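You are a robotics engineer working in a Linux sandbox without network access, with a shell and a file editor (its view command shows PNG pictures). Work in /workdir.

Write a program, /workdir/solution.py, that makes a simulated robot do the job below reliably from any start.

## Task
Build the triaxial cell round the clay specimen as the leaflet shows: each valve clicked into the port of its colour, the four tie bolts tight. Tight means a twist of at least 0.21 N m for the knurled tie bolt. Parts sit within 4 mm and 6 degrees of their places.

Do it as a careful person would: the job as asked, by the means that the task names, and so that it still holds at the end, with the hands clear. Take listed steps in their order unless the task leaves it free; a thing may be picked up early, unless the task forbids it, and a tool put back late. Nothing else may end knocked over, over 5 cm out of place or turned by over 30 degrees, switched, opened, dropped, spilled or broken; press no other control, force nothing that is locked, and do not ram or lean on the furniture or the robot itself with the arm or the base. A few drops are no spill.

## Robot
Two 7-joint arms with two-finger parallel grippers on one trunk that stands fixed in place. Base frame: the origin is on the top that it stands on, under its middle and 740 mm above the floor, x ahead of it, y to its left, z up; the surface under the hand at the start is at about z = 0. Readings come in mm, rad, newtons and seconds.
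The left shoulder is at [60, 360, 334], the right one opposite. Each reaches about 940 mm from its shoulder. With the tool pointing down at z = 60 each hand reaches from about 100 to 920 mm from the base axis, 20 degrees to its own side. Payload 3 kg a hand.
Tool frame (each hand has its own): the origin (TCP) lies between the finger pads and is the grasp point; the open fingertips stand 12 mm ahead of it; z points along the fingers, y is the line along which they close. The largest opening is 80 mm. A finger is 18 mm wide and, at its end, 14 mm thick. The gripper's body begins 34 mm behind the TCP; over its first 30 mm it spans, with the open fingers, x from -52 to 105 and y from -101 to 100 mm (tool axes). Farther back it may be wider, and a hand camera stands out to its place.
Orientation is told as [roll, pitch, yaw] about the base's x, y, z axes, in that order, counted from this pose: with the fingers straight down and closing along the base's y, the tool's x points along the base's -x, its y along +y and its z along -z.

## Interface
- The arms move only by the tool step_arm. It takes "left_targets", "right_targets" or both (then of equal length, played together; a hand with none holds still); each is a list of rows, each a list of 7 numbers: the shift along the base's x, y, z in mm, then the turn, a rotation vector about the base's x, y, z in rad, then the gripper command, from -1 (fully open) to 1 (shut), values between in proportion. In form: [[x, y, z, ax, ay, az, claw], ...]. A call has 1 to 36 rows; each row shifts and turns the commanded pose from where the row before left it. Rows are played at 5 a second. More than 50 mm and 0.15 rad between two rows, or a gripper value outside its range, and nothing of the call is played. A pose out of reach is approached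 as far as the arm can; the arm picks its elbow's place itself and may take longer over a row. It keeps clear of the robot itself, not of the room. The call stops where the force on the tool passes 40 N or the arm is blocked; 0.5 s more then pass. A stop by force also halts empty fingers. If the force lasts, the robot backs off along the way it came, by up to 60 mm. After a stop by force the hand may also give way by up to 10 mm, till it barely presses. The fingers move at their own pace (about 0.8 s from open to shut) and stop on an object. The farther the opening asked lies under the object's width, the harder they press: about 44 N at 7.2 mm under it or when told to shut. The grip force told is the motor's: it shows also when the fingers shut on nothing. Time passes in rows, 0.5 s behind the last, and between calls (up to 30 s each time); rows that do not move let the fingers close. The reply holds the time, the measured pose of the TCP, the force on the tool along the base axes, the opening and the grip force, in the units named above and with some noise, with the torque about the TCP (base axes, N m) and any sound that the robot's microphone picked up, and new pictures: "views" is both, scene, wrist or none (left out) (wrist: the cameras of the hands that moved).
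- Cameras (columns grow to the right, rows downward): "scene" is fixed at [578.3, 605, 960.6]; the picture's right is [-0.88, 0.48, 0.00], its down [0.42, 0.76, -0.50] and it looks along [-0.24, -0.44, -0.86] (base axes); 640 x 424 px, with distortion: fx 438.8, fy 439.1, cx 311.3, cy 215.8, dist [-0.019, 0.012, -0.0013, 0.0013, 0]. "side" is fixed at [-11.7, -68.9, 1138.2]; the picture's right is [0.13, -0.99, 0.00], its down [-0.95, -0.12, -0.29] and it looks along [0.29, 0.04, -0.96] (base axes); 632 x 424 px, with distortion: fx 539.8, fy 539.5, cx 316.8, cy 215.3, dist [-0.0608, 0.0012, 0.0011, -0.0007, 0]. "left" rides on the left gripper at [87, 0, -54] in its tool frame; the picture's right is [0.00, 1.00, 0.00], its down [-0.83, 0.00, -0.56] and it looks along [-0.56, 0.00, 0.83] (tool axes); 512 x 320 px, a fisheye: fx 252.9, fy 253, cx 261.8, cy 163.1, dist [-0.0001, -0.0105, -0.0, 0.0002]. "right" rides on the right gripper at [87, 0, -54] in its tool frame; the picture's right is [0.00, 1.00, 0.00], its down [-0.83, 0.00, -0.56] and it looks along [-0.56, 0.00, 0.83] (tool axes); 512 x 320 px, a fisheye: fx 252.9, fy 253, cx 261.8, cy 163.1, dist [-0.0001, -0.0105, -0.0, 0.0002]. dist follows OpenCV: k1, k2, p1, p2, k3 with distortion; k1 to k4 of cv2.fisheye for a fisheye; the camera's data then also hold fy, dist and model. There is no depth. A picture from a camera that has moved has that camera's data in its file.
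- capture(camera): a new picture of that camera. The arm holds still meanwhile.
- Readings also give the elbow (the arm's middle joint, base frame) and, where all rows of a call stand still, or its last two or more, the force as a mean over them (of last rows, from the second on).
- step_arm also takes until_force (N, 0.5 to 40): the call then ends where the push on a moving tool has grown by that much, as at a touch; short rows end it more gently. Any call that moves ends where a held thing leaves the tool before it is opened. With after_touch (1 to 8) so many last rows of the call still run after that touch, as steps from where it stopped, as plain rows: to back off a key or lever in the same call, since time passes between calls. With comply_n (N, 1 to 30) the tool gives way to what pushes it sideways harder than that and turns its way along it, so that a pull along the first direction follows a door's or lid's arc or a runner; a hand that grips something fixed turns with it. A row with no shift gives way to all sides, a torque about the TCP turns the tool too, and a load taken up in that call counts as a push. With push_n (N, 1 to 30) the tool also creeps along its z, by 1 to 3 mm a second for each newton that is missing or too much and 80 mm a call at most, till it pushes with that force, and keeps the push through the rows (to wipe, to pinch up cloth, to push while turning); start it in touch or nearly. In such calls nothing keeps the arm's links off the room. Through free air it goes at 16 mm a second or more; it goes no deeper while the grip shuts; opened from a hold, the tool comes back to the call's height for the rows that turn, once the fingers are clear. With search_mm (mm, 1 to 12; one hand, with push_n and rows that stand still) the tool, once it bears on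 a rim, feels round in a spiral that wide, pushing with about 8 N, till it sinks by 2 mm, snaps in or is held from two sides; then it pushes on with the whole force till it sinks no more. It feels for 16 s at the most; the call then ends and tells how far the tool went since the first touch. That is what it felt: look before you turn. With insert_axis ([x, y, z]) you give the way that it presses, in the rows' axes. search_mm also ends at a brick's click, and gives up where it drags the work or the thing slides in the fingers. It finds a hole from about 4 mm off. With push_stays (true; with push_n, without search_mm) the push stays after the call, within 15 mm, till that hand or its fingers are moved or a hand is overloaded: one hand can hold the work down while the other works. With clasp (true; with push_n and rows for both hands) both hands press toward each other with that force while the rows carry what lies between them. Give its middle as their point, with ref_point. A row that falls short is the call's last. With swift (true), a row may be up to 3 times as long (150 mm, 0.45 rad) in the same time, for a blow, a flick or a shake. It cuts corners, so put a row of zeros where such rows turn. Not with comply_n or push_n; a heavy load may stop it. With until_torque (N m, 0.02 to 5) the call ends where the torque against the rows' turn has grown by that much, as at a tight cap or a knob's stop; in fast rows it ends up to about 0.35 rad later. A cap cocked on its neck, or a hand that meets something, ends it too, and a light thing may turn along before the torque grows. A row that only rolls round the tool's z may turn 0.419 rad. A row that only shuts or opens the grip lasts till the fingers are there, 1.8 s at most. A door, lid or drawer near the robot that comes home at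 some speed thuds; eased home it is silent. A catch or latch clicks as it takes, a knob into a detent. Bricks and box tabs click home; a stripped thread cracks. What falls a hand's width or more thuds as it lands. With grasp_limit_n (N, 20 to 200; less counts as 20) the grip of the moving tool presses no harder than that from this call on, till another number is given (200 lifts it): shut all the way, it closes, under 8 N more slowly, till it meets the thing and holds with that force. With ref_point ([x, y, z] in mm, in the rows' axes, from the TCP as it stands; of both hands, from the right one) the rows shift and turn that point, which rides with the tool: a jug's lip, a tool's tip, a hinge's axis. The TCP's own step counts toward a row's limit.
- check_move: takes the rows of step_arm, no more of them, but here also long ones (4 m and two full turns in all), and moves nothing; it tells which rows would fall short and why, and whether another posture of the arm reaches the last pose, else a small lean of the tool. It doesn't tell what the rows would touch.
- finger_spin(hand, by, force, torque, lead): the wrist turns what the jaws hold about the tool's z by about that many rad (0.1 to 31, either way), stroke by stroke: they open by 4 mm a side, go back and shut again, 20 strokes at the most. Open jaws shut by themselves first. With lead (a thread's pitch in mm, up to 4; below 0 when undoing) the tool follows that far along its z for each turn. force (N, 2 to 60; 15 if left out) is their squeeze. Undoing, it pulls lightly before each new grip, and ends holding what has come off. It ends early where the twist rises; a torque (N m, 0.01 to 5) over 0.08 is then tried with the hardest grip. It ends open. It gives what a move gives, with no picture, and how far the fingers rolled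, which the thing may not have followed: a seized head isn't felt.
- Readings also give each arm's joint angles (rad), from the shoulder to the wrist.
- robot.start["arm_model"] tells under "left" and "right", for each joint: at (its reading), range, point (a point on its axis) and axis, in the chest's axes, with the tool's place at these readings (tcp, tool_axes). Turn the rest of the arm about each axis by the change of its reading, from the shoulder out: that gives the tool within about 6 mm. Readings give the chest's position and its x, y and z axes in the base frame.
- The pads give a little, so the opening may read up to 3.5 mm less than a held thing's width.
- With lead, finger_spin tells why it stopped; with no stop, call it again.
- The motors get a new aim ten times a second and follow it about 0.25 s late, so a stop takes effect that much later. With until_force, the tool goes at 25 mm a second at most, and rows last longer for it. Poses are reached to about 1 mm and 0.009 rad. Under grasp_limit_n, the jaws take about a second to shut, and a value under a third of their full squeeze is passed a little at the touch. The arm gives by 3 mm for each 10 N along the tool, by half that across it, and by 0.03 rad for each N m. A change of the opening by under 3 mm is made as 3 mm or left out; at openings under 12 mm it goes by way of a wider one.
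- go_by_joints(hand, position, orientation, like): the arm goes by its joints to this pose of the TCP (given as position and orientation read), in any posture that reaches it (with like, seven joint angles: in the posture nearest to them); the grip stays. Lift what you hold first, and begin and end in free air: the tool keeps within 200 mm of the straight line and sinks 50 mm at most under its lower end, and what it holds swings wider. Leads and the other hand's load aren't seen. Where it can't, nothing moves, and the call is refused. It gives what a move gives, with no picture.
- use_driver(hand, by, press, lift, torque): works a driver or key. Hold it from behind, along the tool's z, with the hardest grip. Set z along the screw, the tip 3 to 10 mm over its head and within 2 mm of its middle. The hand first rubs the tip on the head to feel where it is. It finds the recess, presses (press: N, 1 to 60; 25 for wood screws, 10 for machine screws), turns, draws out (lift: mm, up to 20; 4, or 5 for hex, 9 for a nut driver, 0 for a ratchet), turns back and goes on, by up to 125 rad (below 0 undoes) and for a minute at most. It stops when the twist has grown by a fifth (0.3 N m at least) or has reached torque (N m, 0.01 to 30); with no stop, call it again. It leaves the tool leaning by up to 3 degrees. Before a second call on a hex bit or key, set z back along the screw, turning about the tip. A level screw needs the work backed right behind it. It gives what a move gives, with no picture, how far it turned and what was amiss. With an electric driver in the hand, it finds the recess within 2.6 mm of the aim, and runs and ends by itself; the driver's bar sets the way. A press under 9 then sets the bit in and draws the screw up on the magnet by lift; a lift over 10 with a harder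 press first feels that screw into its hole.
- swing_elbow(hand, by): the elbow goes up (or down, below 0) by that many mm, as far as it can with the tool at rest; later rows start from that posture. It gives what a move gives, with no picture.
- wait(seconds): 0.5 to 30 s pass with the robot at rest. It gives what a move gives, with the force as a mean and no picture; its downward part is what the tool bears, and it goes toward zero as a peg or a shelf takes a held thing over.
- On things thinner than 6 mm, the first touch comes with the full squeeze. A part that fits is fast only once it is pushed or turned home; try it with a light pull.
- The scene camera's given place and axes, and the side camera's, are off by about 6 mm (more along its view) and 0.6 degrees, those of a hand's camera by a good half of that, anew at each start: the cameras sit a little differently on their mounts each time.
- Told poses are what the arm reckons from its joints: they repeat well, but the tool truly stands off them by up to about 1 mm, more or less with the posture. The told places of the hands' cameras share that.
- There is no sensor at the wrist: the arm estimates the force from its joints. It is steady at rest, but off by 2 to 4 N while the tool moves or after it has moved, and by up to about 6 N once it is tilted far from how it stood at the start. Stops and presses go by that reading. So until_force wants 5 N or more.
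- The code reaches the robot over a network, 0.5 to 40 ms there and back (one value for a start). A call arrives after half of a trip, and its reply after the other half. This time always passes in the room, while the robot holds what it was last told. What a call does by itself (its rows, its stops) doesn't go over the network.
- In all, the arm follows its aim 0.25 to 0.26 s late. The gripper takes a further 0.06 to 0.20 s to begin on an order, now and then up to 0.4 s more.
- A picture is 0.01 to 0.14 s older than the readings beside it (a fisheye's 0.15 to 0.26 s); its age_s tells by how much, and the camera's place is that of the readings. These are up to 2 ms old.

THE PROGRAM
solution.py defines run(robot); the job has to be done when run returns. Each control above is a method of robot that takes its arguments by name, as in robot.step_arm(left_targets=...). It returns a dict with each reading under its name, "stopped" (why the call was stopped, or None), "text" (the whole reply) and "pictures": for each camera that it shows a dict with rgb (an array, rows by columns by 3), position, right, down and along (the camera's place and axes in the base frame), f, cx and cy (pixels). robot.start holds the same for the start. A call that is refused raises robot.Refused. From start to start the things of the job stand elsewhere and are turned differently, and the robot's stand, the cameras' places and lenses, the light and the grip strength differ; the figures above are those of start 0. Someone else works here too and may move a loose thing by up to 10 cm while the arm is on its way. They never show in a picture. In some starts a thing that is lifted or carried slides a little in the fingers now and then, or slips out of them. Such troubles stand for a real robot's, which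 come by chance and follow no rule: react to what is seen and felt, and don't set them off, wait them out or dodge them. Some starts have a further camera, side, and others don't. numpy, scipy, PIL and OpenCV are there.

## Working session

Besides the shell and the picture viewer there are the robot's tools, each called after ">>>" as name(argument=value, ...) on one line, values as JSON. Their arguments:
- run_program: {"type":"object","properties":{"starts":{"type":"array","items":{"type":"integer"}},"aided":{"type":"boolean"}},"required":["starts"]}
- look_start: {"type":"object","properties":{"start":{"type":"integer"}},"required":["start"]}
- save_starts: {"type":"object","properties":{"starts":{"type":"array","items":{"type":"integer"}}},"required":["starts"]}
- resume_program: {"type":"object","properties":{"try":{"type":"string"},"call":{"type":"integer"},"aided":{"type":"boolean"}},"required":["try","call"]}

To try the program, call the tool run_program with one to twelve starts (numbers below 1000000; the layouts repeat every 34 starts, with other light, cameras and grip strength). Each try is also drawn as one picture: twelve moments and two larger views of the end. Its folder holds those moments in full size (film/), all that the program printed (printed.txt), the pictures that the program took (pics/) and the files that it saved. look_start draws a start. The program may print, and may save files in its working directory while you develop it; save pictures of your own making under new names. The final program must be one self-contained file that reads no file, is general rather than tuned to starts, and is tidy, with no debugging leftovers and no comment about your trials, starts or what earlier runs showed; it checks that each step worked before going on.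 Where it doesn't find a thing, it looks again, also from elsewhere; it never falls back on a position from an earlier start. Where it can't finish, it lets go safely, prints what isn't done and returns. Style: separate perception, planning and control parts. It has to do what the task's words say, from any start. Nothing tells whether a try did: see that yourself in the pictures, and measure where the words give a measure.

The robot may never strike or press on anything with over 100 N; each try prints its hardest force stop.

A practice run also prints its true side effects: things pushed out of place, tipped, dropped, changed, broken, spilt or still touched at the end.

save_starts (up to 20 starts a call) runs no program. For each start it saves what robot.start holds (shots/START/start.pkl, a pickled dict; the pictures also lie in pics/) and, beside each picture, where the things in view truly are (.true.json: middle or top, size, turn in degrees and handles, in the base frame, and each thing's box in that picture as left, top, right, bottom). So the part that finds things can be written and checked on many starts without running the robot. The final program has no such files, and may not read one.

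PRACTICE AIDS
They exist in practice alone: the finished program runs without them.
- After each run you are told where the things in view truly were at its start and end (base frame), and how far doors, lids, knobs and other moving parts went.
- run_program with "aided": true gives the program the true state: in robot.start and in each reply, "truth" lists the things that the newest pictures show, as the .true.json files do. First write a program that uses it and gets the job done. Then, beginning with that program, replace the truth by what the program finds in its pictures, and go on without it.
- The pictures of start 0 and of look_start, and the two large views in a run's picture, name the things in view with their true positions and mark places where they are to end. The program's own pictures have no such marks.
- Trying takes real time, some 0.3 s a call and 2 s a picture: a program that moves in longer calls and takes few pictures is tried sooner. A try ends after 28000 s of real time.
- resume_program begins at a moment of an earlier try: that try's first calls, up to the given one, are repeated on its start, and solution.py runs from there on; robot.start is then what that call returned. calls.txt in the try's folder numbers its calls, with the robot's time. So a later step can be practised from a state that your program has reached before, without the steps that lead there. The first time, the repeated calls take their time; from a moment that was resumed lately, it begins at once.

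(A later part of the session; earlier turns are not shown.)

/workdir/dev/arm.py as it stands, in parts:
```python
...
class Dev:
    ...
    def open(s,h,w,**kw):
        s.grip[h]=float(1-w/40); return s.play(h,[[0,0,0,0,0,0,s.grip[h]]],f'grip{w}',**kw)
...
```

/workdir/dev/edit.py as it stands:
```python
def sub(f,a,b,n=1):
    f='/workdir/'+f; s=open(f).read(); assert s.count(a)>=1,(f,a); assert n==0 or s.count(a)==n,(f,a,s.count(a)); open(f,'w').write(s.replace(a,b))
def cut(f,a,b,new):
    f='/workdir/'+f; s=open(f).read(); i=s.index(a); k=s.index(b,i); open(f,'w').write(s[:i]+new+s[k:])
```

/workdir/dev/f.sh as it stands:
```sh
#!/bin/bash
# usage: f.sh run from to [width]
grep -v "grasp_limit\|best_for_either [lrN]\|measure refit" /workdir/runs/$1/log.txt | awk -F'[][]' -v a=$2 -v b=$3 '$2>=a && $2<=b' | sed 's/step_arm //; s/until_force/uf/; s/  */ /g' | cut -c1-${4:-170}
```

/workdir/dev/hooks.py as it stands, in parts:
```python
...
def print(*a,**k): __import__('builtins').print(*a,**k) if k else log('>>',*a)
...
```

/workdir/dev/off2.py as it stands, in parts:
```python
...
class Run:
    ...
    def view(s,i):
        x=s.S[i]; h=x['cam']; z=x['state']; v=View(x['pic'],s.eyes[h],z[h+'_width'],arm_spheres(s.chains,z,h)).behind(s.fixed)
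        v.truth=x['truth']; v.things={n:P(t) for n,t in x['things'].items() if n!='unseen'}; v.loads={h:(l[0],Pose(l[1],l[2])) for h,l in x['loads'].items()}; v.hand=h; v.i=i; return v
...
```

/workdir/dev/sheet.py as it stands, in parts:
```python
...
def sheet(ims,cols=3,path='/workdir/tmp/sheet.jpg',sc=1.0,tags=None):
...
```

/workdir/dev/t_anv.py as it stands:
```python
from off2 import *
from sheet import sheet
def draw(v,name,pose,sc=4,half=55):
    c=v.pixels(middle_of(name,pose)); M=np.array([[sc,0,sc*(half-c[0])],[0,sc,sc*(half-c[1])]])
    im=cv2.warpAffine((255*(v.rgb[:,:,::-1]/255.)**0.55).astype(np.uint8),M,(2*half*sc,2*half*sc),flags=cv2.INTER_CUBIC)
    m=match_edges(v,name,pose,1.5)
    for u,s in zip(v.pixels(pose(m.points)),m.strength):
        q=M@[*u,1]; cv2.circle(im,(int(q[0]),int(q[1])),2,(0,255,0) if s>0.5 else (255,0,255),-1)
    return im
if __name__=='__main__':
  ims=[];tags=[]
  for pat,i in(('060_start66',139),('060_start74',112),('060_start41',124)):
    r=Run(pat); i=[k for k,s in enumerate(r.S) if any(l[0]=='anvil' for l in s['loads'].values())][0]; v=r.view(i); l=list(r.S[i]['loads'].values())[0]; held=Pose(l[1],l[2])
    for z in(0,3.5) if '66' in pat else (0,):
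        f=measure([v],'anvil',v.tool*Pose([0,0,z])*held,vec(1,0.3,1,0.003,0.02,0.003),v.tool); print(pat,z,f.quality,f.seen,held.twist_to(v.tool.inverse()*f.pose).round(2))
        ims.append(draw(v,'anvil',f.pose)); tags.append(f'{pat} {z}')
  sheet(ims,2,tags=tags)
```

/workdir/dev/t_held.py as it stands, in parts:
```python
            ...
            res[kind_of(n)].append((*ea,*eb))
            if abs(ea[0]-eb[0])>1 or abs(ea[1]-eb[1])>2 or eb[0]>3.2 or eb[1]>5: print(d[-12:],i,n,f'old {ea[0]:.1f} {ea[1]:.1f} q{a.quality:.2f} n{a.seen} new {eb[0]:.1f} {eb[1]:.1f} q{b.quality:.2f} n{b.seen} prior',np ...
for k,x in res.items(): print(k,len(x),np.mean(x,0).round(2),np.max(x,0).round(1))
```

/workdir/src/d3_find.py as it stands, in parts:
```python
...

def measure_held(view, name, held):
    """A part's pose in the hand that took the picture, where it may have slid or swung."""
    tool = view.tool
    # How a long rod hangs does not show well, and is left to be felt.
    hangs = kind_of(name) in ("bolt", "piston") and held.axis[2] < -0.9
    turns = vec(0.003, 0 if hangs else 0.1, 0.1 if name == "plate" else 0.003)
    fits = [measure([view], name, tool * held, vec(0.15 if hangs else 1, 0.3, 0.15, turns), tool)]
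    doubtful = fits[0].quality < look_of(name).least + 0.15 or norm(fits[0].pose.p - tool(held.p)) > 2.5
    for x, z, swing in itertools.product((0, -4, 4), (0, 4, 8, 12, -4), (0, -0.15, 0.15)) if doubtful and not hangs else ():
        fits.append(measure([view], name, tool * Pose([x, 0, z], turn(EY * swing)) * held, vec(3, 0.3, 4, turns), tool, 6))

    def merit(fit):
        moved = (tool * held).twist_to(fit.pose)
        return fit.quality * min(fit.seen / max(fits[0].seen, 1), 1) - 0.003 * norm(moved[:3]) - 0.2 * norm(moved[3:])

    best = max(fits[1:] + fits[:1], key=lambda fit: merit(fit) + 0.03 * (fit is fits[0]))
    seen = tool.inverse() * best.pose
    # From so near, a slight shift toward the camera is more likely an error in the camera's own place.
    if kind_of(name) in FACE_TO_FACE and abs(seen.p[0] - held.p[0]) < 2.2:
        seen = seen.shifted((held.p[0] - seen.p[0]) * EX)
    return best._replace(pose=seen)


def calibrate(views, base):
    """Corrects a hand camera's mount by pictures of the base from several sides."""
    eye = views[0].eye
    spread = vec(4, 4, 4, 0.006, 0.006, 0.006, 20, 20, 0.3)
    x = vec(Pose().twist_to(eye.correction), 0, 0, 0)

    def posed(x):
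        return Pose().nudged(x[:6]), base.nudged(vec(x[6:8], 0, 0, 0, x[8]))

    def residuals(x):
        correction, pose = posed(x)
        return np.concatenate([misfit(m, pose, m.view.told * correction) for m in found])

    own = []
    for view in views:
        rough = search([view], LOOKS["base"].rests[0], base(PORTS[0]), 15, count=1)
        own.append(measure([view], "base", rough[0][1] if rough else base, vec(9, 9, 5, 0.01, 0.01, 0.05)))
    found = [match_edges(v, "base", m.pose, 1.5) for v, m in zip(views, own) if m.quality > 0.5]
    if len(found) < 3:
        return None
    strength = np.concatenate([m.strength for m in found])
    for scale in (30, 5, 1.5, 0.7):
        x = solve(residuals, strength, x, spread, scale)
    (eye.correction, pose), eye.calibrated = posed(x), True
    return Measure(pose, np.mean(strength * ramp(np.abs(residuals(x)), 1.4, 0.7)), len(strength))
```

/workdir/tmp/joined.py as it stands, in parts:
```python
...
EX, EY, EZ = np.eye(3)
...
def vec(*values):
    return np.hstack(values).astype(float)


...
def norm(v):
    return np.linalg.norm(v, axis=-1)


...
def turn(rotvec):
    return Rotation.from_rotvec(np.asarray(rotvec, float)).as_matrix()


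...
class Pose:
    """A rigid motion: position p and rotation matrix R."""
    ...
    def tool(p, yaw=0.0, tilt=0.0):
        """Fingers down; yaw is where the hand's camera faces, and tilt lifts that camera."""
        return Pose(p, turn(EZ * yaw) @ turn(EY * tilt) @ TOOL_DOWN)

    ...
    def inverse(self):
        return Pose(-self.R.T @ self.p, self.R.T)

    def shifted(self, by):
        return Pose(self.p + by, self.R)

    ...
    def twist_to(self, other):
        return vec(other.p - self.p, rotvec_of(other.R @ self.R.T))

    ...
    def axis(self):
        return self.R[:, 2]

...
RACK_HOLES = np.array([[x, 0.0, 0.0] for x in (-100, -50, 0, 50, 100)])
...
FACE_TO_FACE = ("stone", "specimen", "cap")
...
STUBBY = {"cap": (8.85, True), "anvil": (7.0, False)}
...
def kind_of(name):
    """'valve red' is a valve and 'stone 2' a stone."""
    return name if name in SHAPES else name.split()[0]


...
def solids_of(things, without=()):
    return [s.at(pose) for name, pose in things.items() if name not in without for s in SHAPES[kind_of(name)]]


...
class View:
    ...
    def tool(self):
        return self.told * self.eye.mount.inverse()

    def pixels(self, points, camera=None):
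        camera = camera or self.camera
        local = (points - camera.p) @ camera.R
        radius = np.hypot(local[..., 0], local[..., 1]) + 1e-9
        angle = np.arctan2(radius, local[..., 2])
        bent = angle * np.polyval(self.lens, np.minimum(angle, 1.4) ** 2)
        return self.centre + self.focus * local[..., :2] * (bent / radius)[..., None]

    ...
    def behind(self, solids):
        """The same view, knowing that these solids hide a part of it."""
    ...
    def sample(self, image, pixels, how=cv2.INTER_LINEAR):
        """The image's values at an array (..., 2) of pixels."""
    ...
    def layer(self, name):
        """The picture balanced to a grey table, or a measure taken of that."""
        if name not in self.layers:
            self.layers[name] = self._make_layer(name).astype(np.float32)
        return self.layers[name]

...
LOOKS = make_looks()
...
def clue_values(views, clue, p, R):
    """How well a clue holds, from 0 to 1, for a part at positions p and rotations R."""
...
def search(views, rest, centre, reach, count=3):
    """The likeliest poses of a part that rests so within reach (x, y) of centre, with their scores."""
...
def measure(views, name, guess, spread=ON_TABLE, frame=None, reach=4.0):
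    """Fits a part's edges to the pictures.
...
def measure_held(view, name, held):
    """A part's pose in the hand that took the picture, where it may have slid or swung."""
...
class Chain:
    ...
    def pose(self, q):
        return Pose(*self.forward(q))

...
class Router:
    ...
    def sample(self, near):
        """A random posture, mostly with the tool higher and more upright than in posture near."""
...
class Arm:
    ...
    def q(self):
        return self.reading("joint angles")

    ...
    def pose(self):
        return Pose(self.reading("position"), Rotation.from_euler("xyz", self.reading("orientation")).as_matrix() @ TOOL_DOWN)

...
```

```bash
cd /workdir && dev/f.sh 060_start35 1085 1262 190 | grep -v "uf': 6.0" | tail -42
```

```text
[1123.2] dab in at [-0.46 0.22 0. ]
[1125.9] {'uf': 10} R p=[362.1, 159.1, 306.6] F=[-0.8, -0.3, -4.2] Tz=0.01 w=27.0 g=31.9 
[1125.9] lower short -0.7 end off [-0.4 -0.7 -0.7] end [362. 158.4 121.7]
[1128.5] {'uf': 10} R p=[362.8, 159.5, 260.8] F=[-1.3, -0.1, -3.1] Tz=-0.02 w=27.0 g=32.2 
[1128.5] lower short 0.0 end off [ 0.2 -0.3 0. ] end [362.7 158.8 75.9]
[1131.2] {'uf': 10} R p=[362.6, 159.5, 213.6] F=[-1.4, -1.5, -3.7] Tz=-0.02 w=27.0 g=32.0 
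[1131.2] lower short -0.6 end off [-0. -0.2 -0.6] end [362.5 158.8 28.7]
[1138.6] lower short 0.8 end off [0.5 0.8 0.8] end [363. 159.9 18.9]
[1142.3] starts_thread True R p=[362.4, 159.2, 203.4] F=[-0.7, 6.8, -11.4] Tz=-0.15 w=27.0 g=19.2
[1142.3] dab in at [0.5 0.82 0. ]
[1145.9] == insert_bolt bolt 2
[1152.5] around bolt 2 #93 q0.91 n89 moved [-0.9 -0.1 0. ] err [ 0. -0. -0.5] tilt 0.0/0
[1152.5] reach_for bolt 2 grasps right cost 0.3 own 0.0 park -0.5 able ['left', 'right']
[1158.8] {'uf': 9} R p=[420.0, -147.8, 189.9] F=[-1.0, -1.2, -1.9] Tz=-0.01 w=42.2 g=0.0 
[1162.4] {} R p=[418.7, -148.1, 252.4] F=[-1.0, -1.8, -3.6] Tz=-0.13 w=0.0 g=22.4 @ 5 (right hand): the held thing left the tool; the commanded pose is now the measured one
[1162.4] >> Trouble: the right hand was stopped: stopped in row 5 (right hand): the held thing left the tool; the commanded pose is now the measured one.
[1162.4] == recover
[1167.0] == seek bolt 2
[1190.6] around bolt 2 #94 q0.76 n51 moved [ 0.1 -0.2 0. ] err [110.6 202.1 -92.3] tilt 86.6/2
[1190.6] find bolt 2 [531.83 147.42 3.99] err [110.6 202.1 -92.3] tilt 86.6/2
[1230.3] around bolt 2 #97 q0.45 n172 moved [0. 0.2 0. ] err [ 26.6 301.7 -56.1] tilt 76.1/0
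[1230.3] find bolt 2 [310.33 190.18 22.97] err [ 26.6 301.7 -56.1] tilt 76.1/0
[1230.3] measure confirmed bolt 2 #97 q0.46 n172 moved [-0.1 -0.1 0. ] err [ 26.5 301.7 -56.1] tilt 76.1/0
[1230.3] measure confirmed bolt 2 #97 q0.42 n175 moved [-1.5 -1.1 3.9] err [ 25.9 301.2 -54.5] tilt 77.5/0
[1230.3] measure confirmed bolt 2 #97 q0.53 n194 moved [-4.8 -0.1 0. ] err [110.8 202.1 -92.3] tilt 86.6/2
[1230.3] measure confirmed bolt 2 #97 q0.50 n305 moved [-6.9 -0.7 14.8] err [109.7 201.4 -84.4] tilt 90.7/2
[1230.3] == insert_bolt bolt 2
[1230.3] >> Trouble: no hand has room at the bolt 2.
[1230.3] == recover
[1241.0] == insert_bolt bolt 2
[1241.0] >> Trouble: no hand has room at the bolt 2.
[1241.0] == recover
[1247.1] == insert_bolt bolt 2
[1247.1] >> Trouble: no hand has room at the bolt 2.
[1247.1] == recover
[1253.3] == insert_bolt bolt 2
[1253.3] >> Trouble: no hand has room at the bolt 2.
[1253.3] == recover
[1259.8] == insert_bolt bolt 2
[1259.8] >> Trouble: no hand has room at the bolt 2.
[1259.8] >> Stopped: no hand has room at the bolt 2. Not done: bolt 2, bolt 3, bolt 4, tightening, piston, anvil
[1259.8] == recover
```

```bash
cd /workdir && cat > tmp/e.py <<'EOF'
import sys; sys.path.insert(0,'/workdir/dev')
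from edit import *
sub('src/d3_find.py','''        moved = (tool * held).twist_to(fit.pose)
        return fit.quality * min(fit.seen / max(fits[0].seen, 1), 1) - 0.003 * norm(moved[:3]) - 0.2 * norm(moved[3:])
''','''        """A slide is far likelier downward than sideways."""
        slide = tool.twist_to(fit.pose * held.inverse()) * vec(0.012, 0.012, 0.002, 0.1, 0.1, 0.1)
        return fit.quality * min(fit.seen / max(fits[0].seen, 1), 1) - norm(slide)
''')
sub('src/d3_find.py','''    best = max(fits[1:] + fits[:1], key=lambda fit: merit(fit) + 0.03 * (fit is fits[0]))''','''    best = max(fits, key=lambda fit: merit(fit) + 0.02 * (fit is fits[0]))''')
EOF
python3 tmp/e.py; ./build.sh; cd dev; (OMP_NUM_THREADS=1 timeout 560 python3 t_held.py '060*' > ../tmp/a.txt 2>&1 & OMP_NUM_THREADS=1 timeout 560 python3 t_held.py '05[678]*' > ../tmp/b.txt 2>&1; wait); grep -hv " 17[89]\.\| 57\.4" ../tmp/a.txt ../tmp/b.txt; python3 sheet.py 060_start35 "[94,95,96,97,98,99]" 2 1
```

```text
2834 solution.py
/060_start41 30 valve blue old 2.2 5.8 q0.75 n54 new 2.2 5.8 q0.75 n54 prior [0.6 0. ]
/060_start41 38 valve yellow old 3.9 1.7 q0.69 n76 new 0.6 0.4 q0.95 n78 prior [3.9 0.9]
/060_start41 56 valve red old 1.6 4.4 q0.65 n55 new 1.3 0.6 q0.77 n51 prior [3.6 0. ]
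/060_start41 58 valve red old 2.9 6.4 q0.82 n56 new 2.9 6.4 q0.82 n56 prior [3.  6.4]
/060_start42 117 anvil old 1.8 1.0 q0.81 n70 new 9.4 2.1 q0.89 n64 prior [2.8 2.7]
/060_start66 31 valve blue old 1.6 1.1 q0.64 n62 new 7.6 8.0 q0.58 n60 prior [7.5 9.8]
/060_start66 139 anvil old 9.0 4.2 q0.61 n76 new 1.4 0.6 q0.80 n69 prior [3.5 0. ]
/060_start66 140 anvil old 7.8 4.1 q0.62 n75 new 1.7 0.8 q0.77 n69 prior [ 3.1 11.9]
/060_start66 141 anvil old 14.9 1.6 q0.58 n84 new 1.7 0.8 q0.80 n69 prior [7.5 3.9]
/060_start66 142 anvil old 15.7 4.2 q0.65 n92 new 15.5 4.2 q0.65 n91 prior [14.3  4.8]
/060_start66 143 anvil old 16.3 3.4 q0.56 n91 new 16.3 3.4 q0.56 n91 prior [15.2  3.8]
valve 162 [1.05 0.67 1.07 0.67] [3.9 6.4 7.6 8. ]
ring 18 [0.86 0.43 0.86 0.43] [1.8 0.8 1.8 0.8]
stone 36 [0.8  0.54 0.79 0.53] [1.8 2.1 1.8 2.1]
cap 18 [0.79 0.64 0.79 0.64] [1.2 1.8 1.2 1.8]
plate 18 [0.8  0.36 0.8  0.36] [1.3 0.7 1.3 0.7]
anvil 15 [5.15 2.06 3.83 1.51] [16.3  4.2 16.3  4.2]
/057_start11 77 stone 2 old 3.5 2.9 q0.80 n84 new 3.5 2.9 q0.80 n84 prior [3.5 0.2]
s/057_start3 29 valve yellow old 0.2 0.7 q0.68 n67 new 1.6 1.3 q0.72 n67 prior [0.4 0.1]
s/057_start5 56 valve yellow old 2.9 0.3 q0.66 n62 new 1.8 2.8 q0.63 n64 prior [1.7 1. ]
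valve 116 [1.   0.53 1.   0.56] [3.  1.8 3.  2.8]
ring 10 [1.15 0.62 1.18 0.35] [1.9 2.  1.9 0.8]
stone 24 [1.36 0.88 1.36 0.88] [3.5 2.9 3.5 2.9]
specimen 10 [1.19 0.41 1.19 0.41] [1.7 0.9 1.7 0.9]
cap 10 [0.82 0.58 0.82 0.58] [1.6 1.5 1.6 1.5]
chamber 8 [0.77 0.34 0.77 0.34] [1.2 0.6 1.2 0.6]
plate 8 [0.82 0.26 0.82 0.26] [1.3 0.5 1.3 0.5]
anvil 6 [1.31 1.24 1.31 1.24] [1.8 1.8 1.8 1.8]
```

View /workdir/tmp/sheet.jpg

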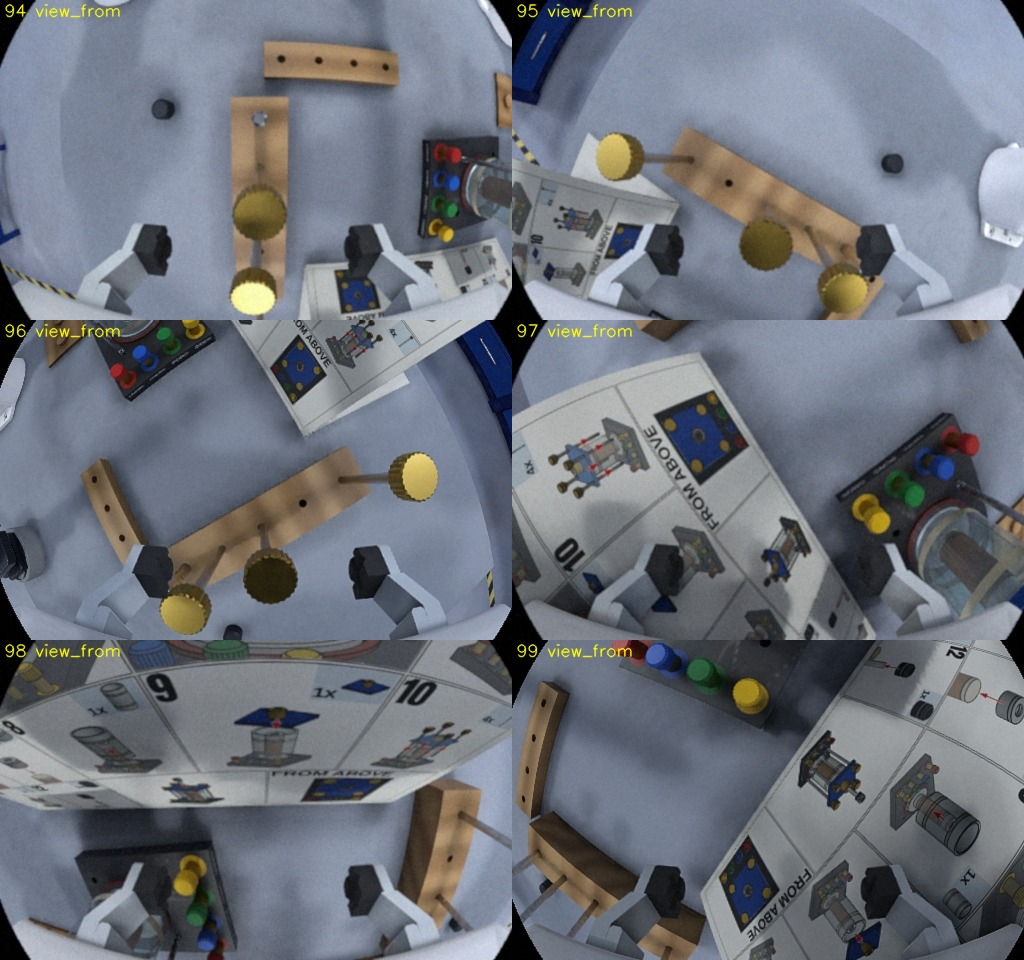

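```bash
cd /workdir/dev && cat > t_a.py <<'EOF'
from t_anv import *
r=Run('060_start35'); V=[r.view(i) for i in(94,95,96)]; T=V[0].things; V=[v.behind(solids_of(T)) for v in V]
rest=LOOKS['bolt'].rests[0]; c=vec(419,-148,0)
for s,p in search(V,rest,c,130,4):
    f=measure(V,'bolt',p); print(round(s,2),p.p,f.quality,f.seen,[clue_values(V,k,p.p[None],p.R[None]).round(2) for k in rest.clues])
for h in T['bolt rack'](RACK_HOLES):
    for n in('bolt','piston'):
        f=measure(V,n,LOOKS[n].rests[0].pose.shifted(h),vec(1,1,0,0.03,0.03,0),reach=9); print(n,h.round(),round(f.quality,2),f.seen,f.pose.axis.round(3))
for v in V: print(v.sample(v.layer('hsv'),v.pixels(vec(421,-153,197)[None])))
ims=[];tags=[]
for pat,i in(('060_start42',117),('060_start66',31)):
    r=Run(pat); v=r.view(i); n,held=v.loads[v.hand]; f=measure_held(v,n,held); ims+=[draw(v,n,v.tool*held,3,75),draw(v,n,v.tool*f.pose,3,75)]; tags+=[pat,'new']; print(held.twist_to(f.pose).round(2),v.tool.axis.round(2))
sheet(ims,2,tags=tags)
EOF
python3 t_a.py
```

```text
0.87 [ 422.48 -150.98    6.  ] 0.5036040376191685 195 [array([0.97]), array([0.78])]
0.38 [489.21 -67.02   6.  ] 0.23830495629019946 177 [array([0.31]), array([0.45])]
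0.35 [ 519.35 -146.68    6.  ] 0.5566493422004661 45 [array([0.]), array([0.69])]
0.31 [ 368.65 -148.83    6.  ] 0.6551570471313558 42 [array([0.]), array([0.62])]
bolt [ 320. -149.    0.] 0.32 23 [0.02 0.01 1.  ]
piston [ 320. -149.    0.] 0.77 20 [-0.    0.01  1.  ]
bolt [ 370. -149.    0.] 0.69 41 [-0.  0.  1.]
piston [ 370. -149.    0.] 0.39 36 [-0.03  0.02  1.  ]
bolt [ 420. -149.    0.] 0.72 186 [ 0.02 -0.02  1.  ]
piston [ 420. -149.    0.] 0.5 116 [-0.01 -0.02  1.  ]
bolt [ 470. -149.    0.] 0.26 203 [ 0.01 -0.01  1.  ]
piston [ 470. -149.    0.] 0.4 169 [ 0.   -0.03  1.  ]
bolt [ 520. -149.    0.] 0.53 45 [0.   0.01 1.  ]
piston [ 520. -149.    0.] 0.0 3 [0. 0. 1.]
[[50.79  0.42  1.89]]
[[42.22  0.68  0.66]]
[[42.38  0.69  0.33]]
[ 3.73  0.02 -4.7   0.   -0.09  0.  ] [-0.06  0.02 -1.  ]
[ 0.29 -0.02 -0.74 -0.    0.03  0.  ] [ 0.   0.6 -0.8]
```

View /workdir/tmp/sheet.jpg

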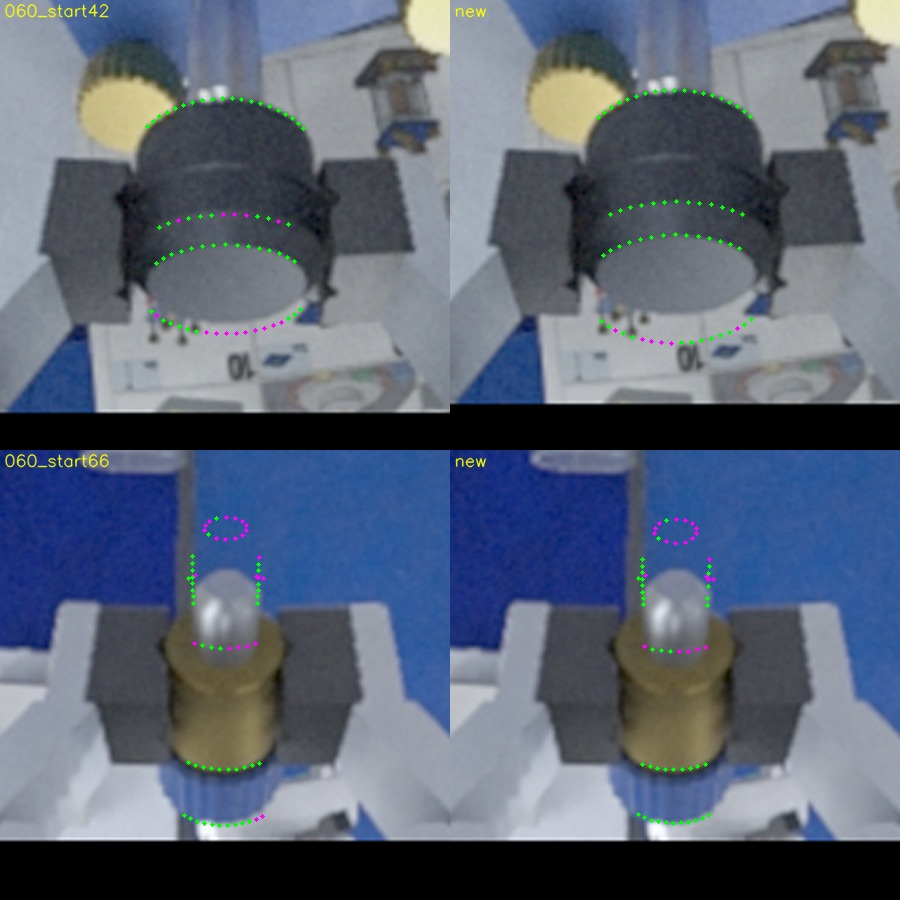

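```bash
cd /workdir && python3 - <<'EOF'
import re,glob,numpy as np
for d in sorted(glob.glob('runs/05[5-8]*')+glob.glob('runs/060*')):
    prev={}
    try: L=open(d+'/log.txt').read().split('\n')
    except: continue
    for l in L:
        m=re.search(r'held (.*?) #(\d+) q(\S+) n\d+ moved \[(.*?)\] err \[(.*?)\] tilt (\S+) before err \[(.*?)\] tilt (\S+)/(\S+)',l)
        if not m: continue
        n=m[1]; e=np.array(m[5].split(),float); b=np.array(m[7].split(),float); p=prev.get(n,0); prev[n]=np.linalg.norm(e)
        if 'bolt' in n or 'piston' in n: continue
        if (np.linalg.norm(b)>2.4 or 2.5<abs(float(m[8])-float(m[9]))<50) and p<2: print(d[5:],n,'#'+m[2],'before',b,m[8],m[9],'after',e,m[6],'q',m[3])
EOF
```

```text
057_start11 valve green #32 before [-2.2 -0.6  2.1] 0.1 0 after [-1.   0.   0.7] 0.6/0 q 0.94
057_start11 valve red #43 before [-0.2 -1.8  1.6] 59.1 61 after [-0.2 -2.9  0.8] 62.3/61 q 0.83
057_start11 stone 2 #77 before [-0.4 -0.1  3.6] 0.2 0 after [-0.2 -0.2  3.5] 2.9/0 q 0.80
057_start11 chamber #90 before [-0.4 -0.7  7. ] 0.3 1 after [ 0.1 -0.7  0.1] 0.5/1 q 0.76
057_start8 valve red #49 before [ 0.1 -0.7  0.4] 41.3 45 after [ 0.2 -1.2 -0.6] 45.1/45 q 0.91
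060_start35 valve blue #49 before [-2.5 -0.7  1.2] 78.8 85 after [-2.6 -0.8  0.9] 83.1/85 q 0.69
060_start41 valve yellow #38 before [2.4 0.1 3.1] 0.1 1 after [2.4 0.1 3.1] 2.7/1 q 0.70
060_start41 valve red #56 before [1.3 3.3 0.1] 85.0 85 after [0.1 0.1 0.2] 84.6/85 q 0.69
060_start42 valve yellow #44 before [ 2.1 -0.6  1.2] 0.1 0 after [ 1.8 -0.5  1.2] 1.3/0 q 0.80
060_start48 stone 1 #63 before [-0.3 -0.5  4. ] 0.1 0 after [-0.5 -0.4  0.9] 1.3/0 q 0.84
060_start62 valve blue #52 before [-1.6  0.9  0.8] 0.3 5 after [0.4 0.9 0.2] 5.0/5 q 0.85
060_start66 anvil #139 before [ 0.5 -0.1  3.5] 0.0 0 after [-2.   0.5  2.8] 11.9/0 q 0.59
060_start67 valve green #41 before [-1.5 -2.   0.4] 84.9 85 after [-0.  -0.1  0.7] 85.2/85 q 0.84
```

```bash
cd /workdir && cat > tmp/e.py <<'EOF'
import sys; sys.path.insert(0,'/workdir/dev')
from edit import *
cut('src/d3_find.py','''def measure_held(''','''def calibrate(''','''def mishaps(name, held):
    """How a part may have slid or swung in the fingers: poses to start from, and the spread round them."""
    if kind_of(name) in ("stone", *STUBBY):
        return [held.shifted(-by * held.axis) for by in (2, 4, 6, 9, 12)], vec(0.4, 0.3, 2, 0.003, 0.01, 0.003)
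    moves = itertools.product((0, -4, 4), (0, 4, 8, 12, -4), (0, -0.15, 0.15))
    return [Pose([x, 0, z], turn(EY * swing)) * held for x, z, swing in moves], vec(3, 0.3, 4, 0.003, 0.1, 0.003)


def measure_held(view, name, held):
    """A part's pose in the hand that took the picture."""
    tool, (starts, spread) = view.tool, mishaps(name, held)
    spread[5] += 0.1 * (name == "plate")
    # How a long rod hangs does not show well, and is left to be felt.
    if kind_of(name) in ("bolt", "piston") and held.axis[2] < -0.9:
        starts, spread = [], vec(0.15, 0.3, 0.15, 0.003, 0, 0.003)
    fits = [measure([view], name, tool * held, np.minimum(spread, [1, 1, 0.15, 1, 1, 1]), tool)]
    if fits[0].quality < 0.85 or norm(fits[0].pose.p - tool(held.p)) > 2.5:
        fits += [measure([view], name, tool * start, spread, tool, 6) for start in starts]

    def merit(fit):
        slide = tool.twist_to(fit.pose * held.inverse()) * vec(0.003, 0.003, 0.002, 0.05, 0.05, 0.05)
        return fit.quality * min(fit.seen / max(fits[0].seen, 1), 1) - norm(slide) + 0.02 * (fit is fits[0])

    best = max(fits, key=merit)
    seen = tool.inverse() * best.pose
    # From so near, a slight shift toward the camera is more likely an error in the camera's own place.
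    if kind_of(name) in (*FACE_TO_FACE, "anvil") and abs(seen.p[0] - held.p[0]) < 2.2:
        seen = seen.shifted((held.p[0] - seen.p[0]) * EX)
    return best._replace(pose=seen)


''')
EOF
python3 tmp/e.py; ./build.sh; cd dev; sed -i 's/ or eb\[0\]>3.2 or eb\[1\]>5:/ or eb[0]>2.6 or 50>eb[1]>4:/' t_held.py; time (OMP_NUM_THREADS=1 timeout 560 python3 t_held.py '060*' > ../tmp/a.txt 2>&1 & OMP_NUM_THREADS=1 timeout 560 python3 t_held.py '05[678]*' > ../tmp/b.txt 2>&1; wait); cat ../tmp/a.txt ../tmp/b.txt
```

```text
2841 solution.py
/060_start41 29 valve blue old 1.1 0.3 q0.79 n46 new 2.5 1.3 q0.84 n46 prior [1.5 0.8]
/060_start41 30 valve blue old 2.2 5.8 q0.75 n54 new 2.2 5.8 q0.75 n54 prior [0.6 0. ]
/060_start41 38 valve yellow old 3.9 1.7 q0.69 n76 new 0.6 0.4 q0.95 n78 prior [3.9 0.9]
/060_start41 39 valve yellow old 3.2 1.9 q0.71 n76 new 1.0 0.4 q0.93 n79 prior [3.2 1.9]
/060_start41 49 valve green old 0.9 0.4 q0.81 n52 new 3.1 0.8 q0.86 n51 prior [0.9 0. ]
/060_start41 51 valve green old 2.4 0.3 q0.82 n66 new 1.2 0.7 q0.95 n69 prior [2.4 0.7]
/060_start41 56 valve red old 1.6 4.4 q0.65 n55 new 1.3 0.6 q0.77 n51 prior [3.6 0. ]
/060_start41 58 valve red old 2.9 6.4 q0.82 n56 new 2.9 6.4 q0.82 n56 prior [3.  6.4]
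/060_start42 44 valve yellow old 2.2 1.3 q0.80 n80 new 0.6 0.2 q0.92 n80 prior [2.4 0.2]
/060_start42 49 valve red old 0.7 0.1 q0.78 n56 new 1.9 2.1 q0.81 n63 prior [0.8 1. ]
/060_start42 116 anvil old 2.5 2.4 q0.69 n67 new 1.4 1.0 q0.55 n70 prior [2.4 1. ]
/060_start42 117 anvil old 1.8 1.0 q0.81 n70 new 2.9 2.7 q0.63 n67 prior [2.8 2.7]
/060_start48 32 valve green old 2.5 2.6 q0.73 n74 new 1.2 1.7 q0.86 n69 prior [2.4 0. ]
/060_start48 33 valve green old 2.8 1.2 q0.74 n69 new 1.4 0.6 q0.82 n70 prior [2.7 1.6]
/060_start66 57 valve yellow old 2.3 0.8 q0.83 n62 new 0.6 0.7 q0.88 n65 prior [1.7 1.1]
/060_start66 58 valve yellow old 2.4 0.7 q0.76 n62 new 1.1 1.5 q0.85 n67 prior [2.3 0.3]
/060_start66 139 anvil old 9.0 4.2 q0.61 n76 new 0.6 0.2 q0.80 n69 prior [3.5 0. ]
/060_start66 140 anvil old 7.8 4.1 q0.62 n75 new 3.1 11.9 q0.54 n73 prior [ 3.1 11.9]
/060_start66 141 anvil old 14.9 1.6 q0.58 n84 new 7.5 3.9 q0.53 n76 prior [7.5 3.9]
/060_start66 142 anvil old 15.7 4.2 q0.65 n92 new 14.3 4.6 q0.44 n88 prior [14.3  4.8]
/060_start66 143 anvil old 16.3 3.4 q0.56 n91 new 15.4 3.8 q0.56 n92 prior [15.2  3.8]
/060_start74 29 valve yellow old 0.1 0.4 q0.83 n57 new 1.3 0.5 q0.87 n59 prior [0.2 0.1]
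/060_start74 32 valve yellow old 2.4 0.5 q0.81 n69 new 0.4 0.7 q0.96 n69 prior [2.3 0.7]
valve 162 [1.05 0.67 1.01 0.65] [3.9 6.4 3.1 6.4]
ring 18 [0.86 0.43 0.94 0.47] [1.8 0.8 1.8 0.9]
stone 36 [0.8  0.54 0.83 0.42] [1.8 2.1 1.8 1.6]
specimen 20 [ 0.96 21.17  0.96 21.17] [  1.7 179.2   1.7 179.2]
cap 18 [0.79 0.64 0.8  0.44] [1.2 1.8 1.2 1.2]
chamber 18 [ 0.8  20.22  0.8  20.22] [  1.2 179.8   1.2 179.8]
plate 18 [0.8  0.36 0.81 0.39] [1.3 0.7 1.3 0.7]
anvil 15 [5.15 2.06 3.55 2.29] [16.3  4.2 15.4 11.9]
/057_start11 43 valve red old 3.0 1.3 q0.83 n66 new 3.0 1.3 q0.83 n66 prior [2.5 1.9]
/057_start11 59 ring old 1.9 0.8 q0.70 n152 new 4.0 0.8 q0.73 n153 prior [1.8 0.9]
/057_start11 77 stone 2 old 3.5 2.9 q0.80 n84 new 1.6 0.8 q0.96 n84 prior [3.5 0.2]
/057_start11 78 stone 2 old 3.0 2.6 q0.89 n84 new 2.9 2.6 q0.87 n85 prior [3.1 2.8]
/057_start11 79 stone 2 old 2.7 2.5 q0.82 n84 new 1.4 0.9 q0.91 n84 prior [2.8 0.2]
/057_start11 80 stone 2 old 3.0 1.8 q0.96 n84 new 2.9 1.7 q0.98 n83 prior [3.1 1.7]
/057_start11 81 stone 2 old 2.2 2.2 q0.81 n84 new 0.7 1.2 q0.92 n84 prior [2.1 0.2]
/057_start11 82 stone 2 old 2.9 1.9 q0.75 n83 new 2.8 2.7 q0.80 n83 prior [2.8 2.6]
s/057_start2 30 valve green old 0.2 0.8 q0.84 n59 new 1.4 0.0 q0.90 n58 prior [0.2 0.4]
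s/057_start3 29 valve yellow old 0.2 0.7 q0.68 n67 new 1.6 1.3 q0.72 n67 prior [0.4 0.1]
s/057_start3 118 anvil old 1.3 1.5 q0.76 n67 new 0.3 0.5 q0.73 n67 prior [0.2 0.1]
s/057_start5 37 valve red old 1.0 0.9 q0.79 n64 new 3.7 3.0 q0.86 n63 prior [0.8 0.1]
s/057_start5 40 valve red old 2.1 0.8 q0.84 n71 new 0.8 0.0 q0.93 n71 prior [2.1 0.8]
s/057_start5 44 valve green old 0.8 0.5 q0.74 n63 new 3.0 2.1 q0.84 n64 prior [0.8 0.9]
s/057_start5 56 valve yellow old 2.9 0.3 q0.66 n62 new 1.8 2.8 q0.63 n64 prior [1.7 1. ]
s/057_start5 57 valve yellow old 2.3 0.3 q0.75 n63 new 1.1 1.6 q0.85 n65 prior [1.8 0.5]
valve 116 [1.   0.53 1.05 0.59] [3.  1.8 3.7 3. ]
ring 10 [1.15 0.62 1.39 0.34] [1.9 2.  4.  0.8]
stone 24 [1.36 0.88 1.15 0.69] [3.5 2.9 2.9 2.7]
specimen 10 [1.19 0.41 1.19 0.41] [1.7 0.9 1.7 0.9]
cap 10 [0.82 0.58 0.8  0.51] [1.6 1.5 1.5 1.5]
chamber 8 [0.77 0.34 0.77 0.34] [1.2 0.6 1.2 0.6]
plate 8 [0.82 0.26 0.82 0.26] [1.3 0.5 1.3 0.5]
anvil 6 [1.31 1.24 1.   0.83] [1.8 1.8 1.7 1.8]
real	1m58.250s
user	2m56.900s
sys	0m0.546s
```

```bash
cd /workdir && dev/f.sh 060_start73 1105 1700 170 | grep -v "uf': 6.0\|lower short\|measure confirmed" | head -60
```

```text
[1105.1] {'uf': 6} L p=[339.0, 37.8, 152.1] F=[0.0, -0.3, 0.3] Tz=0.09 w=37.0 g=28.5 
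[1105.1] !! stack {'cap': [1.1, 0.1], 'yaw': 223.0, 'base': [337.9, 37.9], 'byaw': -95.0, 'tilt': [0, 1]} last seen None [ 0.23 -0.23 -4.14 0. 0. 0. ] by feel < lower < s
[1107.7] !! stack {'cap': [0.1, 0.1], 'yaw': 223.0, 'base': [337.9, 37.9], 'byaw': -95.0, 'tilt': [0, 0]} last seen 1106.6 [0. 0. 0. 0. 0. 0.] by set_opening < let_go < r
[1110.3] around base #94 q0.87 n261 moved [-0.3 -0.1 0. ] err [ 0.6 -0.3 -0. ] tilt 0.0/0 yaw -0.0
[1110.3] around cap #94 q0.82 n175 moved [-0.1 -0.2 0. ] err [ 0. -0.9 0.3] tilt 0.0/0
[1110.3] inspect cap ok
[1110.3] == stack chamber
[1116.5] around chamber #95 q0.71 n612 moved [-0.2 -0.9 0. ] err [-0.2 0.1 -0. ] tilt 0.0/0
[1116.5] reach_for chamber grasps left cost 0.2 own 0.0 park -0.5 able ['left', 'right']
[1120.3] {'uf': 9} L p=[493.8, 324.1, 134.1] F=[-1.7, 0.5, 1.5] Tz=0.06 w=22.1 g=0.1 
[1125.3] go_by_joints {} L p=[482.3, 118.9, 341.3] F=[-1.9, -1.1, -1.1] Tz=0.01 w=0.0 g=28.0 heard: thud | stopped (left hand): the held thing left the tool; the commande
[1125.3] >> Trouble: the left arm was stopped on its way: stopped (left hand): the held thing left the tool; the commanded pose is now the measured one.
[1125.3] == recover
[1129.2] == seek chamber
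[1159.7] around chamber #96 q0.57 n1064 moved [-0. -0. 0.] err [0.5 0.1 0. ] tilt 90.0/90
[1159.7] find chamber [486.74 147.77 46. ] err [0.5 0.1 0. ] tilt 90.0/90
[1202.1] around chamber #99 q0.56 n1346 moved [-0. -0. 0.] err [-0.2 -0.2 0. ] tilt 90.0/90
[1202.1] find chamber [486.08 147.74 46. ] err [-0.2 -0.2 0. ] tilt 90.0/90
[1202.1] == stack chamber
[1215.6] around chamber #102 q0.76 n485 moved [ 1.1 -0.4 0. ] err [ 0.9 -1.1 0. ] tilt 90.0/90
[1215.6] reach_for chamber raisings left cost 6.2 own 4.8 park -0.5 able ['left', 'right']
[1219.2] {'uf': 9} L p=[495.0, 188.6, 45.9] F=[-1.7, 0.5, 0.2] Tz=-0.1 w=22.1 g=0.0 
[1237.8] around chamber #103 q0.76 n447 moved [-0.7 3.4 0. ] 
[1237.8] reach_for chamber grasps left cost 0.2 own 0.0 park -0.5 able ['left', 'right']
[1243.6] {'uf': 9} L p=[526.1, 174.1, 134.1] F=[-0.8, -0.2, 0.8] Tz=0.12 w=22.4 g=0.1 
[1249.9] held chamber #104 q0.74 n686 moved [ 0.44 -1.5 0.23 0.25 -0.24 -0.02] err [0.5 0.1 0.5] tilt 0.4/180 before err [-0.3 -1. 0.7] tilt 0.1/180
[1249.9] around base #104 q0.99 n143 moved [0.3 0.4 0. ] err [ 0.9 0.1 -0. ] tilt 0.0/0 yaw 0.1
[1253.6] held chamber #105 q0.76 n689 moved [ 0.09 0.02 -0.02 -0.04 0.04 -0. ] err [0.6 0.1 0.1] tilt 0.2/180 before err [0.5 0.1 0. ] tilt 0.1/180
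[1253.6] around base #105 q0.98 n153 moved [-0.1 -0.2 0. ] err [ 0.7 -0.1 -0. ] tilt 0.0/0 yaw -0.0
[1254.9] {'uf': 8} L p=[337.7, 80.5, 291.7] F=[-0.5, -1.1, -1.7] Tz=0.0 w=6.9 g=37.0 
[1260.4] {'uf': 8} L p=[337.6, 80.5, 171.7] F=[0.9, -0.3, -1.1] Tz=-0.03 w=6.9 g=37.0 
[1271.5] around base #106 q0.99 n142 moved [-0.1 0.3 0. ] err [ 0.7 0.2 -0. ] tilt 0.0/0 yaw -0.0
[1271.5] around chamber #106 q0.69 n422 moved [0. 0.1 0. ] err [ 0.6 0.4 -0. ] tilt 0.0/180
[1271.5] inspect chamber ok
[1271.5] == stack plate
[1287.2] around plate #107 q0.82 n366 moved [-1. -1.7 0. ] err [-0.7 0.3 0. ] tilt 0.0/0 yaw 0.1
[1287.2] reach_for plate grasps right cost 0.4 own 0.0 park -0.5 able ['left', 'right']
[1293.3] {'uf': 9} R p=[429.6, -162.9, 34.8] F=[-0.6, -0.1, 1.5] Tz=0.06 w=48.0 g=0.0 
[1302.2] held plate #108 q0.82 n256 moved [-0.69 -0.03 -0.4 -0.24 -0.27 -0.09] err [-0.4 -0.3 -0.1] tilt 0.3/0 yaw -0.0 before err [-0.9 0. -0.5] tilt 0.1/0 yaw -0.1
[1302.2] around base #108 q0.99 n99 moved [-0.5 -0.2 0. ] err [ 0.2 0. -0. ] tilt 0.0/0 yaw -0.2
[1306.0] held plate #109 q0.89 n256 moved [-0.29 0. -0.09 -0.11 -0.18 0.24] err [ 0.1 -0.5 0.9] tilt 0.5/0 yaw -0.3 before err [-0.1 -0.3 0.9] tilt 0.3/0 yaw -0.0
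[1306.0] around base #109 q0.99 n101 moved [ 0. -0.2 0. ] err [ 0.2 -0.2 -0. ] tilt 0.0/0 yaw -0.1
[1307.7] {'uf': 8} R p=[337.6, 38.1, 205.1] F=[0.7, -1.1, -5.4] Tz=-0.06 w=30.9 g=36.9 
[1309.2] {'uf': 6} R p=[337.5, 37.7, 198.6] F=[0.0, 0.4, -6.1] Tz=-0.03 w=30.9 g=36.9 
[1317.3] around plate #110 q0.90 n357 moved [0.3 0.6 0. ] err [0.3 0.2 0. ] tilt 0.0/0 yaw -0.5
[1317.3] inspect plate ok
[1317.3] == insert_bolt bolt 1
[1336.5] around bolt 1 #111 q0.98 n50 moved [ 0.4 -1. 0. ] err [ 0.9 -0.1 -0.5] tilt 0.0/0
[1336.5] reach_for bolt 1 grasps left cost 2.1 own 1.2 park -0.5 able ['left', 'right']
[1343.0] {'uf': 9} L p=[289.6, -349.5, 189.1] F=[0.1, -0.5, 1.6] Tz=0.14 w=41.9 g=0.1 
[1356.2] held bolt 1 #112 q0.77 n121 moved [-0.04 -0.22 -0.05 0.09 0. -0.01] err [ 1. 0.6 -0.4] tilt 0.2/0 before err [ 1.1 0.5 -0.4] tilt 0.2/0
[1356.2] around plate #112 q0.92 n192 moved [-0. 0.7 0. ] err [0.3 0.8 0. ] tilt 0.0/0 yaw -0.4
[1360.7] held bolt 1 #113 q0.85 n121 moved [-0.03 0.06 -0.03 -0.01 -0. 0. ] err [ 0.8 0.2 -0.7] tilt 0.4/1 before err [ 0.8 0.3 -0.7] tilt 0.4/1
[1360.7] around plate #113 q0.89 n208 moved [-0.1 0.2 0. ] err [0.2 1. 0. ] tilt 0.0/0 yaw -0.4
[1365.2] {'uf': 7} L p=[306.0, 79.0, 362.4] F=[-0.5, -1.2, 2.0] Tz=-0.02 w=27.5 g=37.0 @ 12 (left hand): touch
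[1366.2] gauge 0.2 held [ 27.04 -0.16 181.91]
[1371.9] dab in at [-0.61 0.2 0. ]
[1374.6] {'uf': 10} L p=[298.0, 86.9, 305.7] F=[-0.4, -1.9, -0.3] Tz=0.02 w=27.5 g=37.1 
[1377.3] {'uf': 10} L p=[298.1, 86.7, 259.4] F=[-0.2, -0.7, 1.7] Tz=0.01 w=27.5 g=37.1 
[1380.0] {'uf': 10} L p=[297.6, 86.6, 213.6] F=[-0.9, -1.2, 0.6] Tz=-0.03 w=27.5 g=37.1 
```

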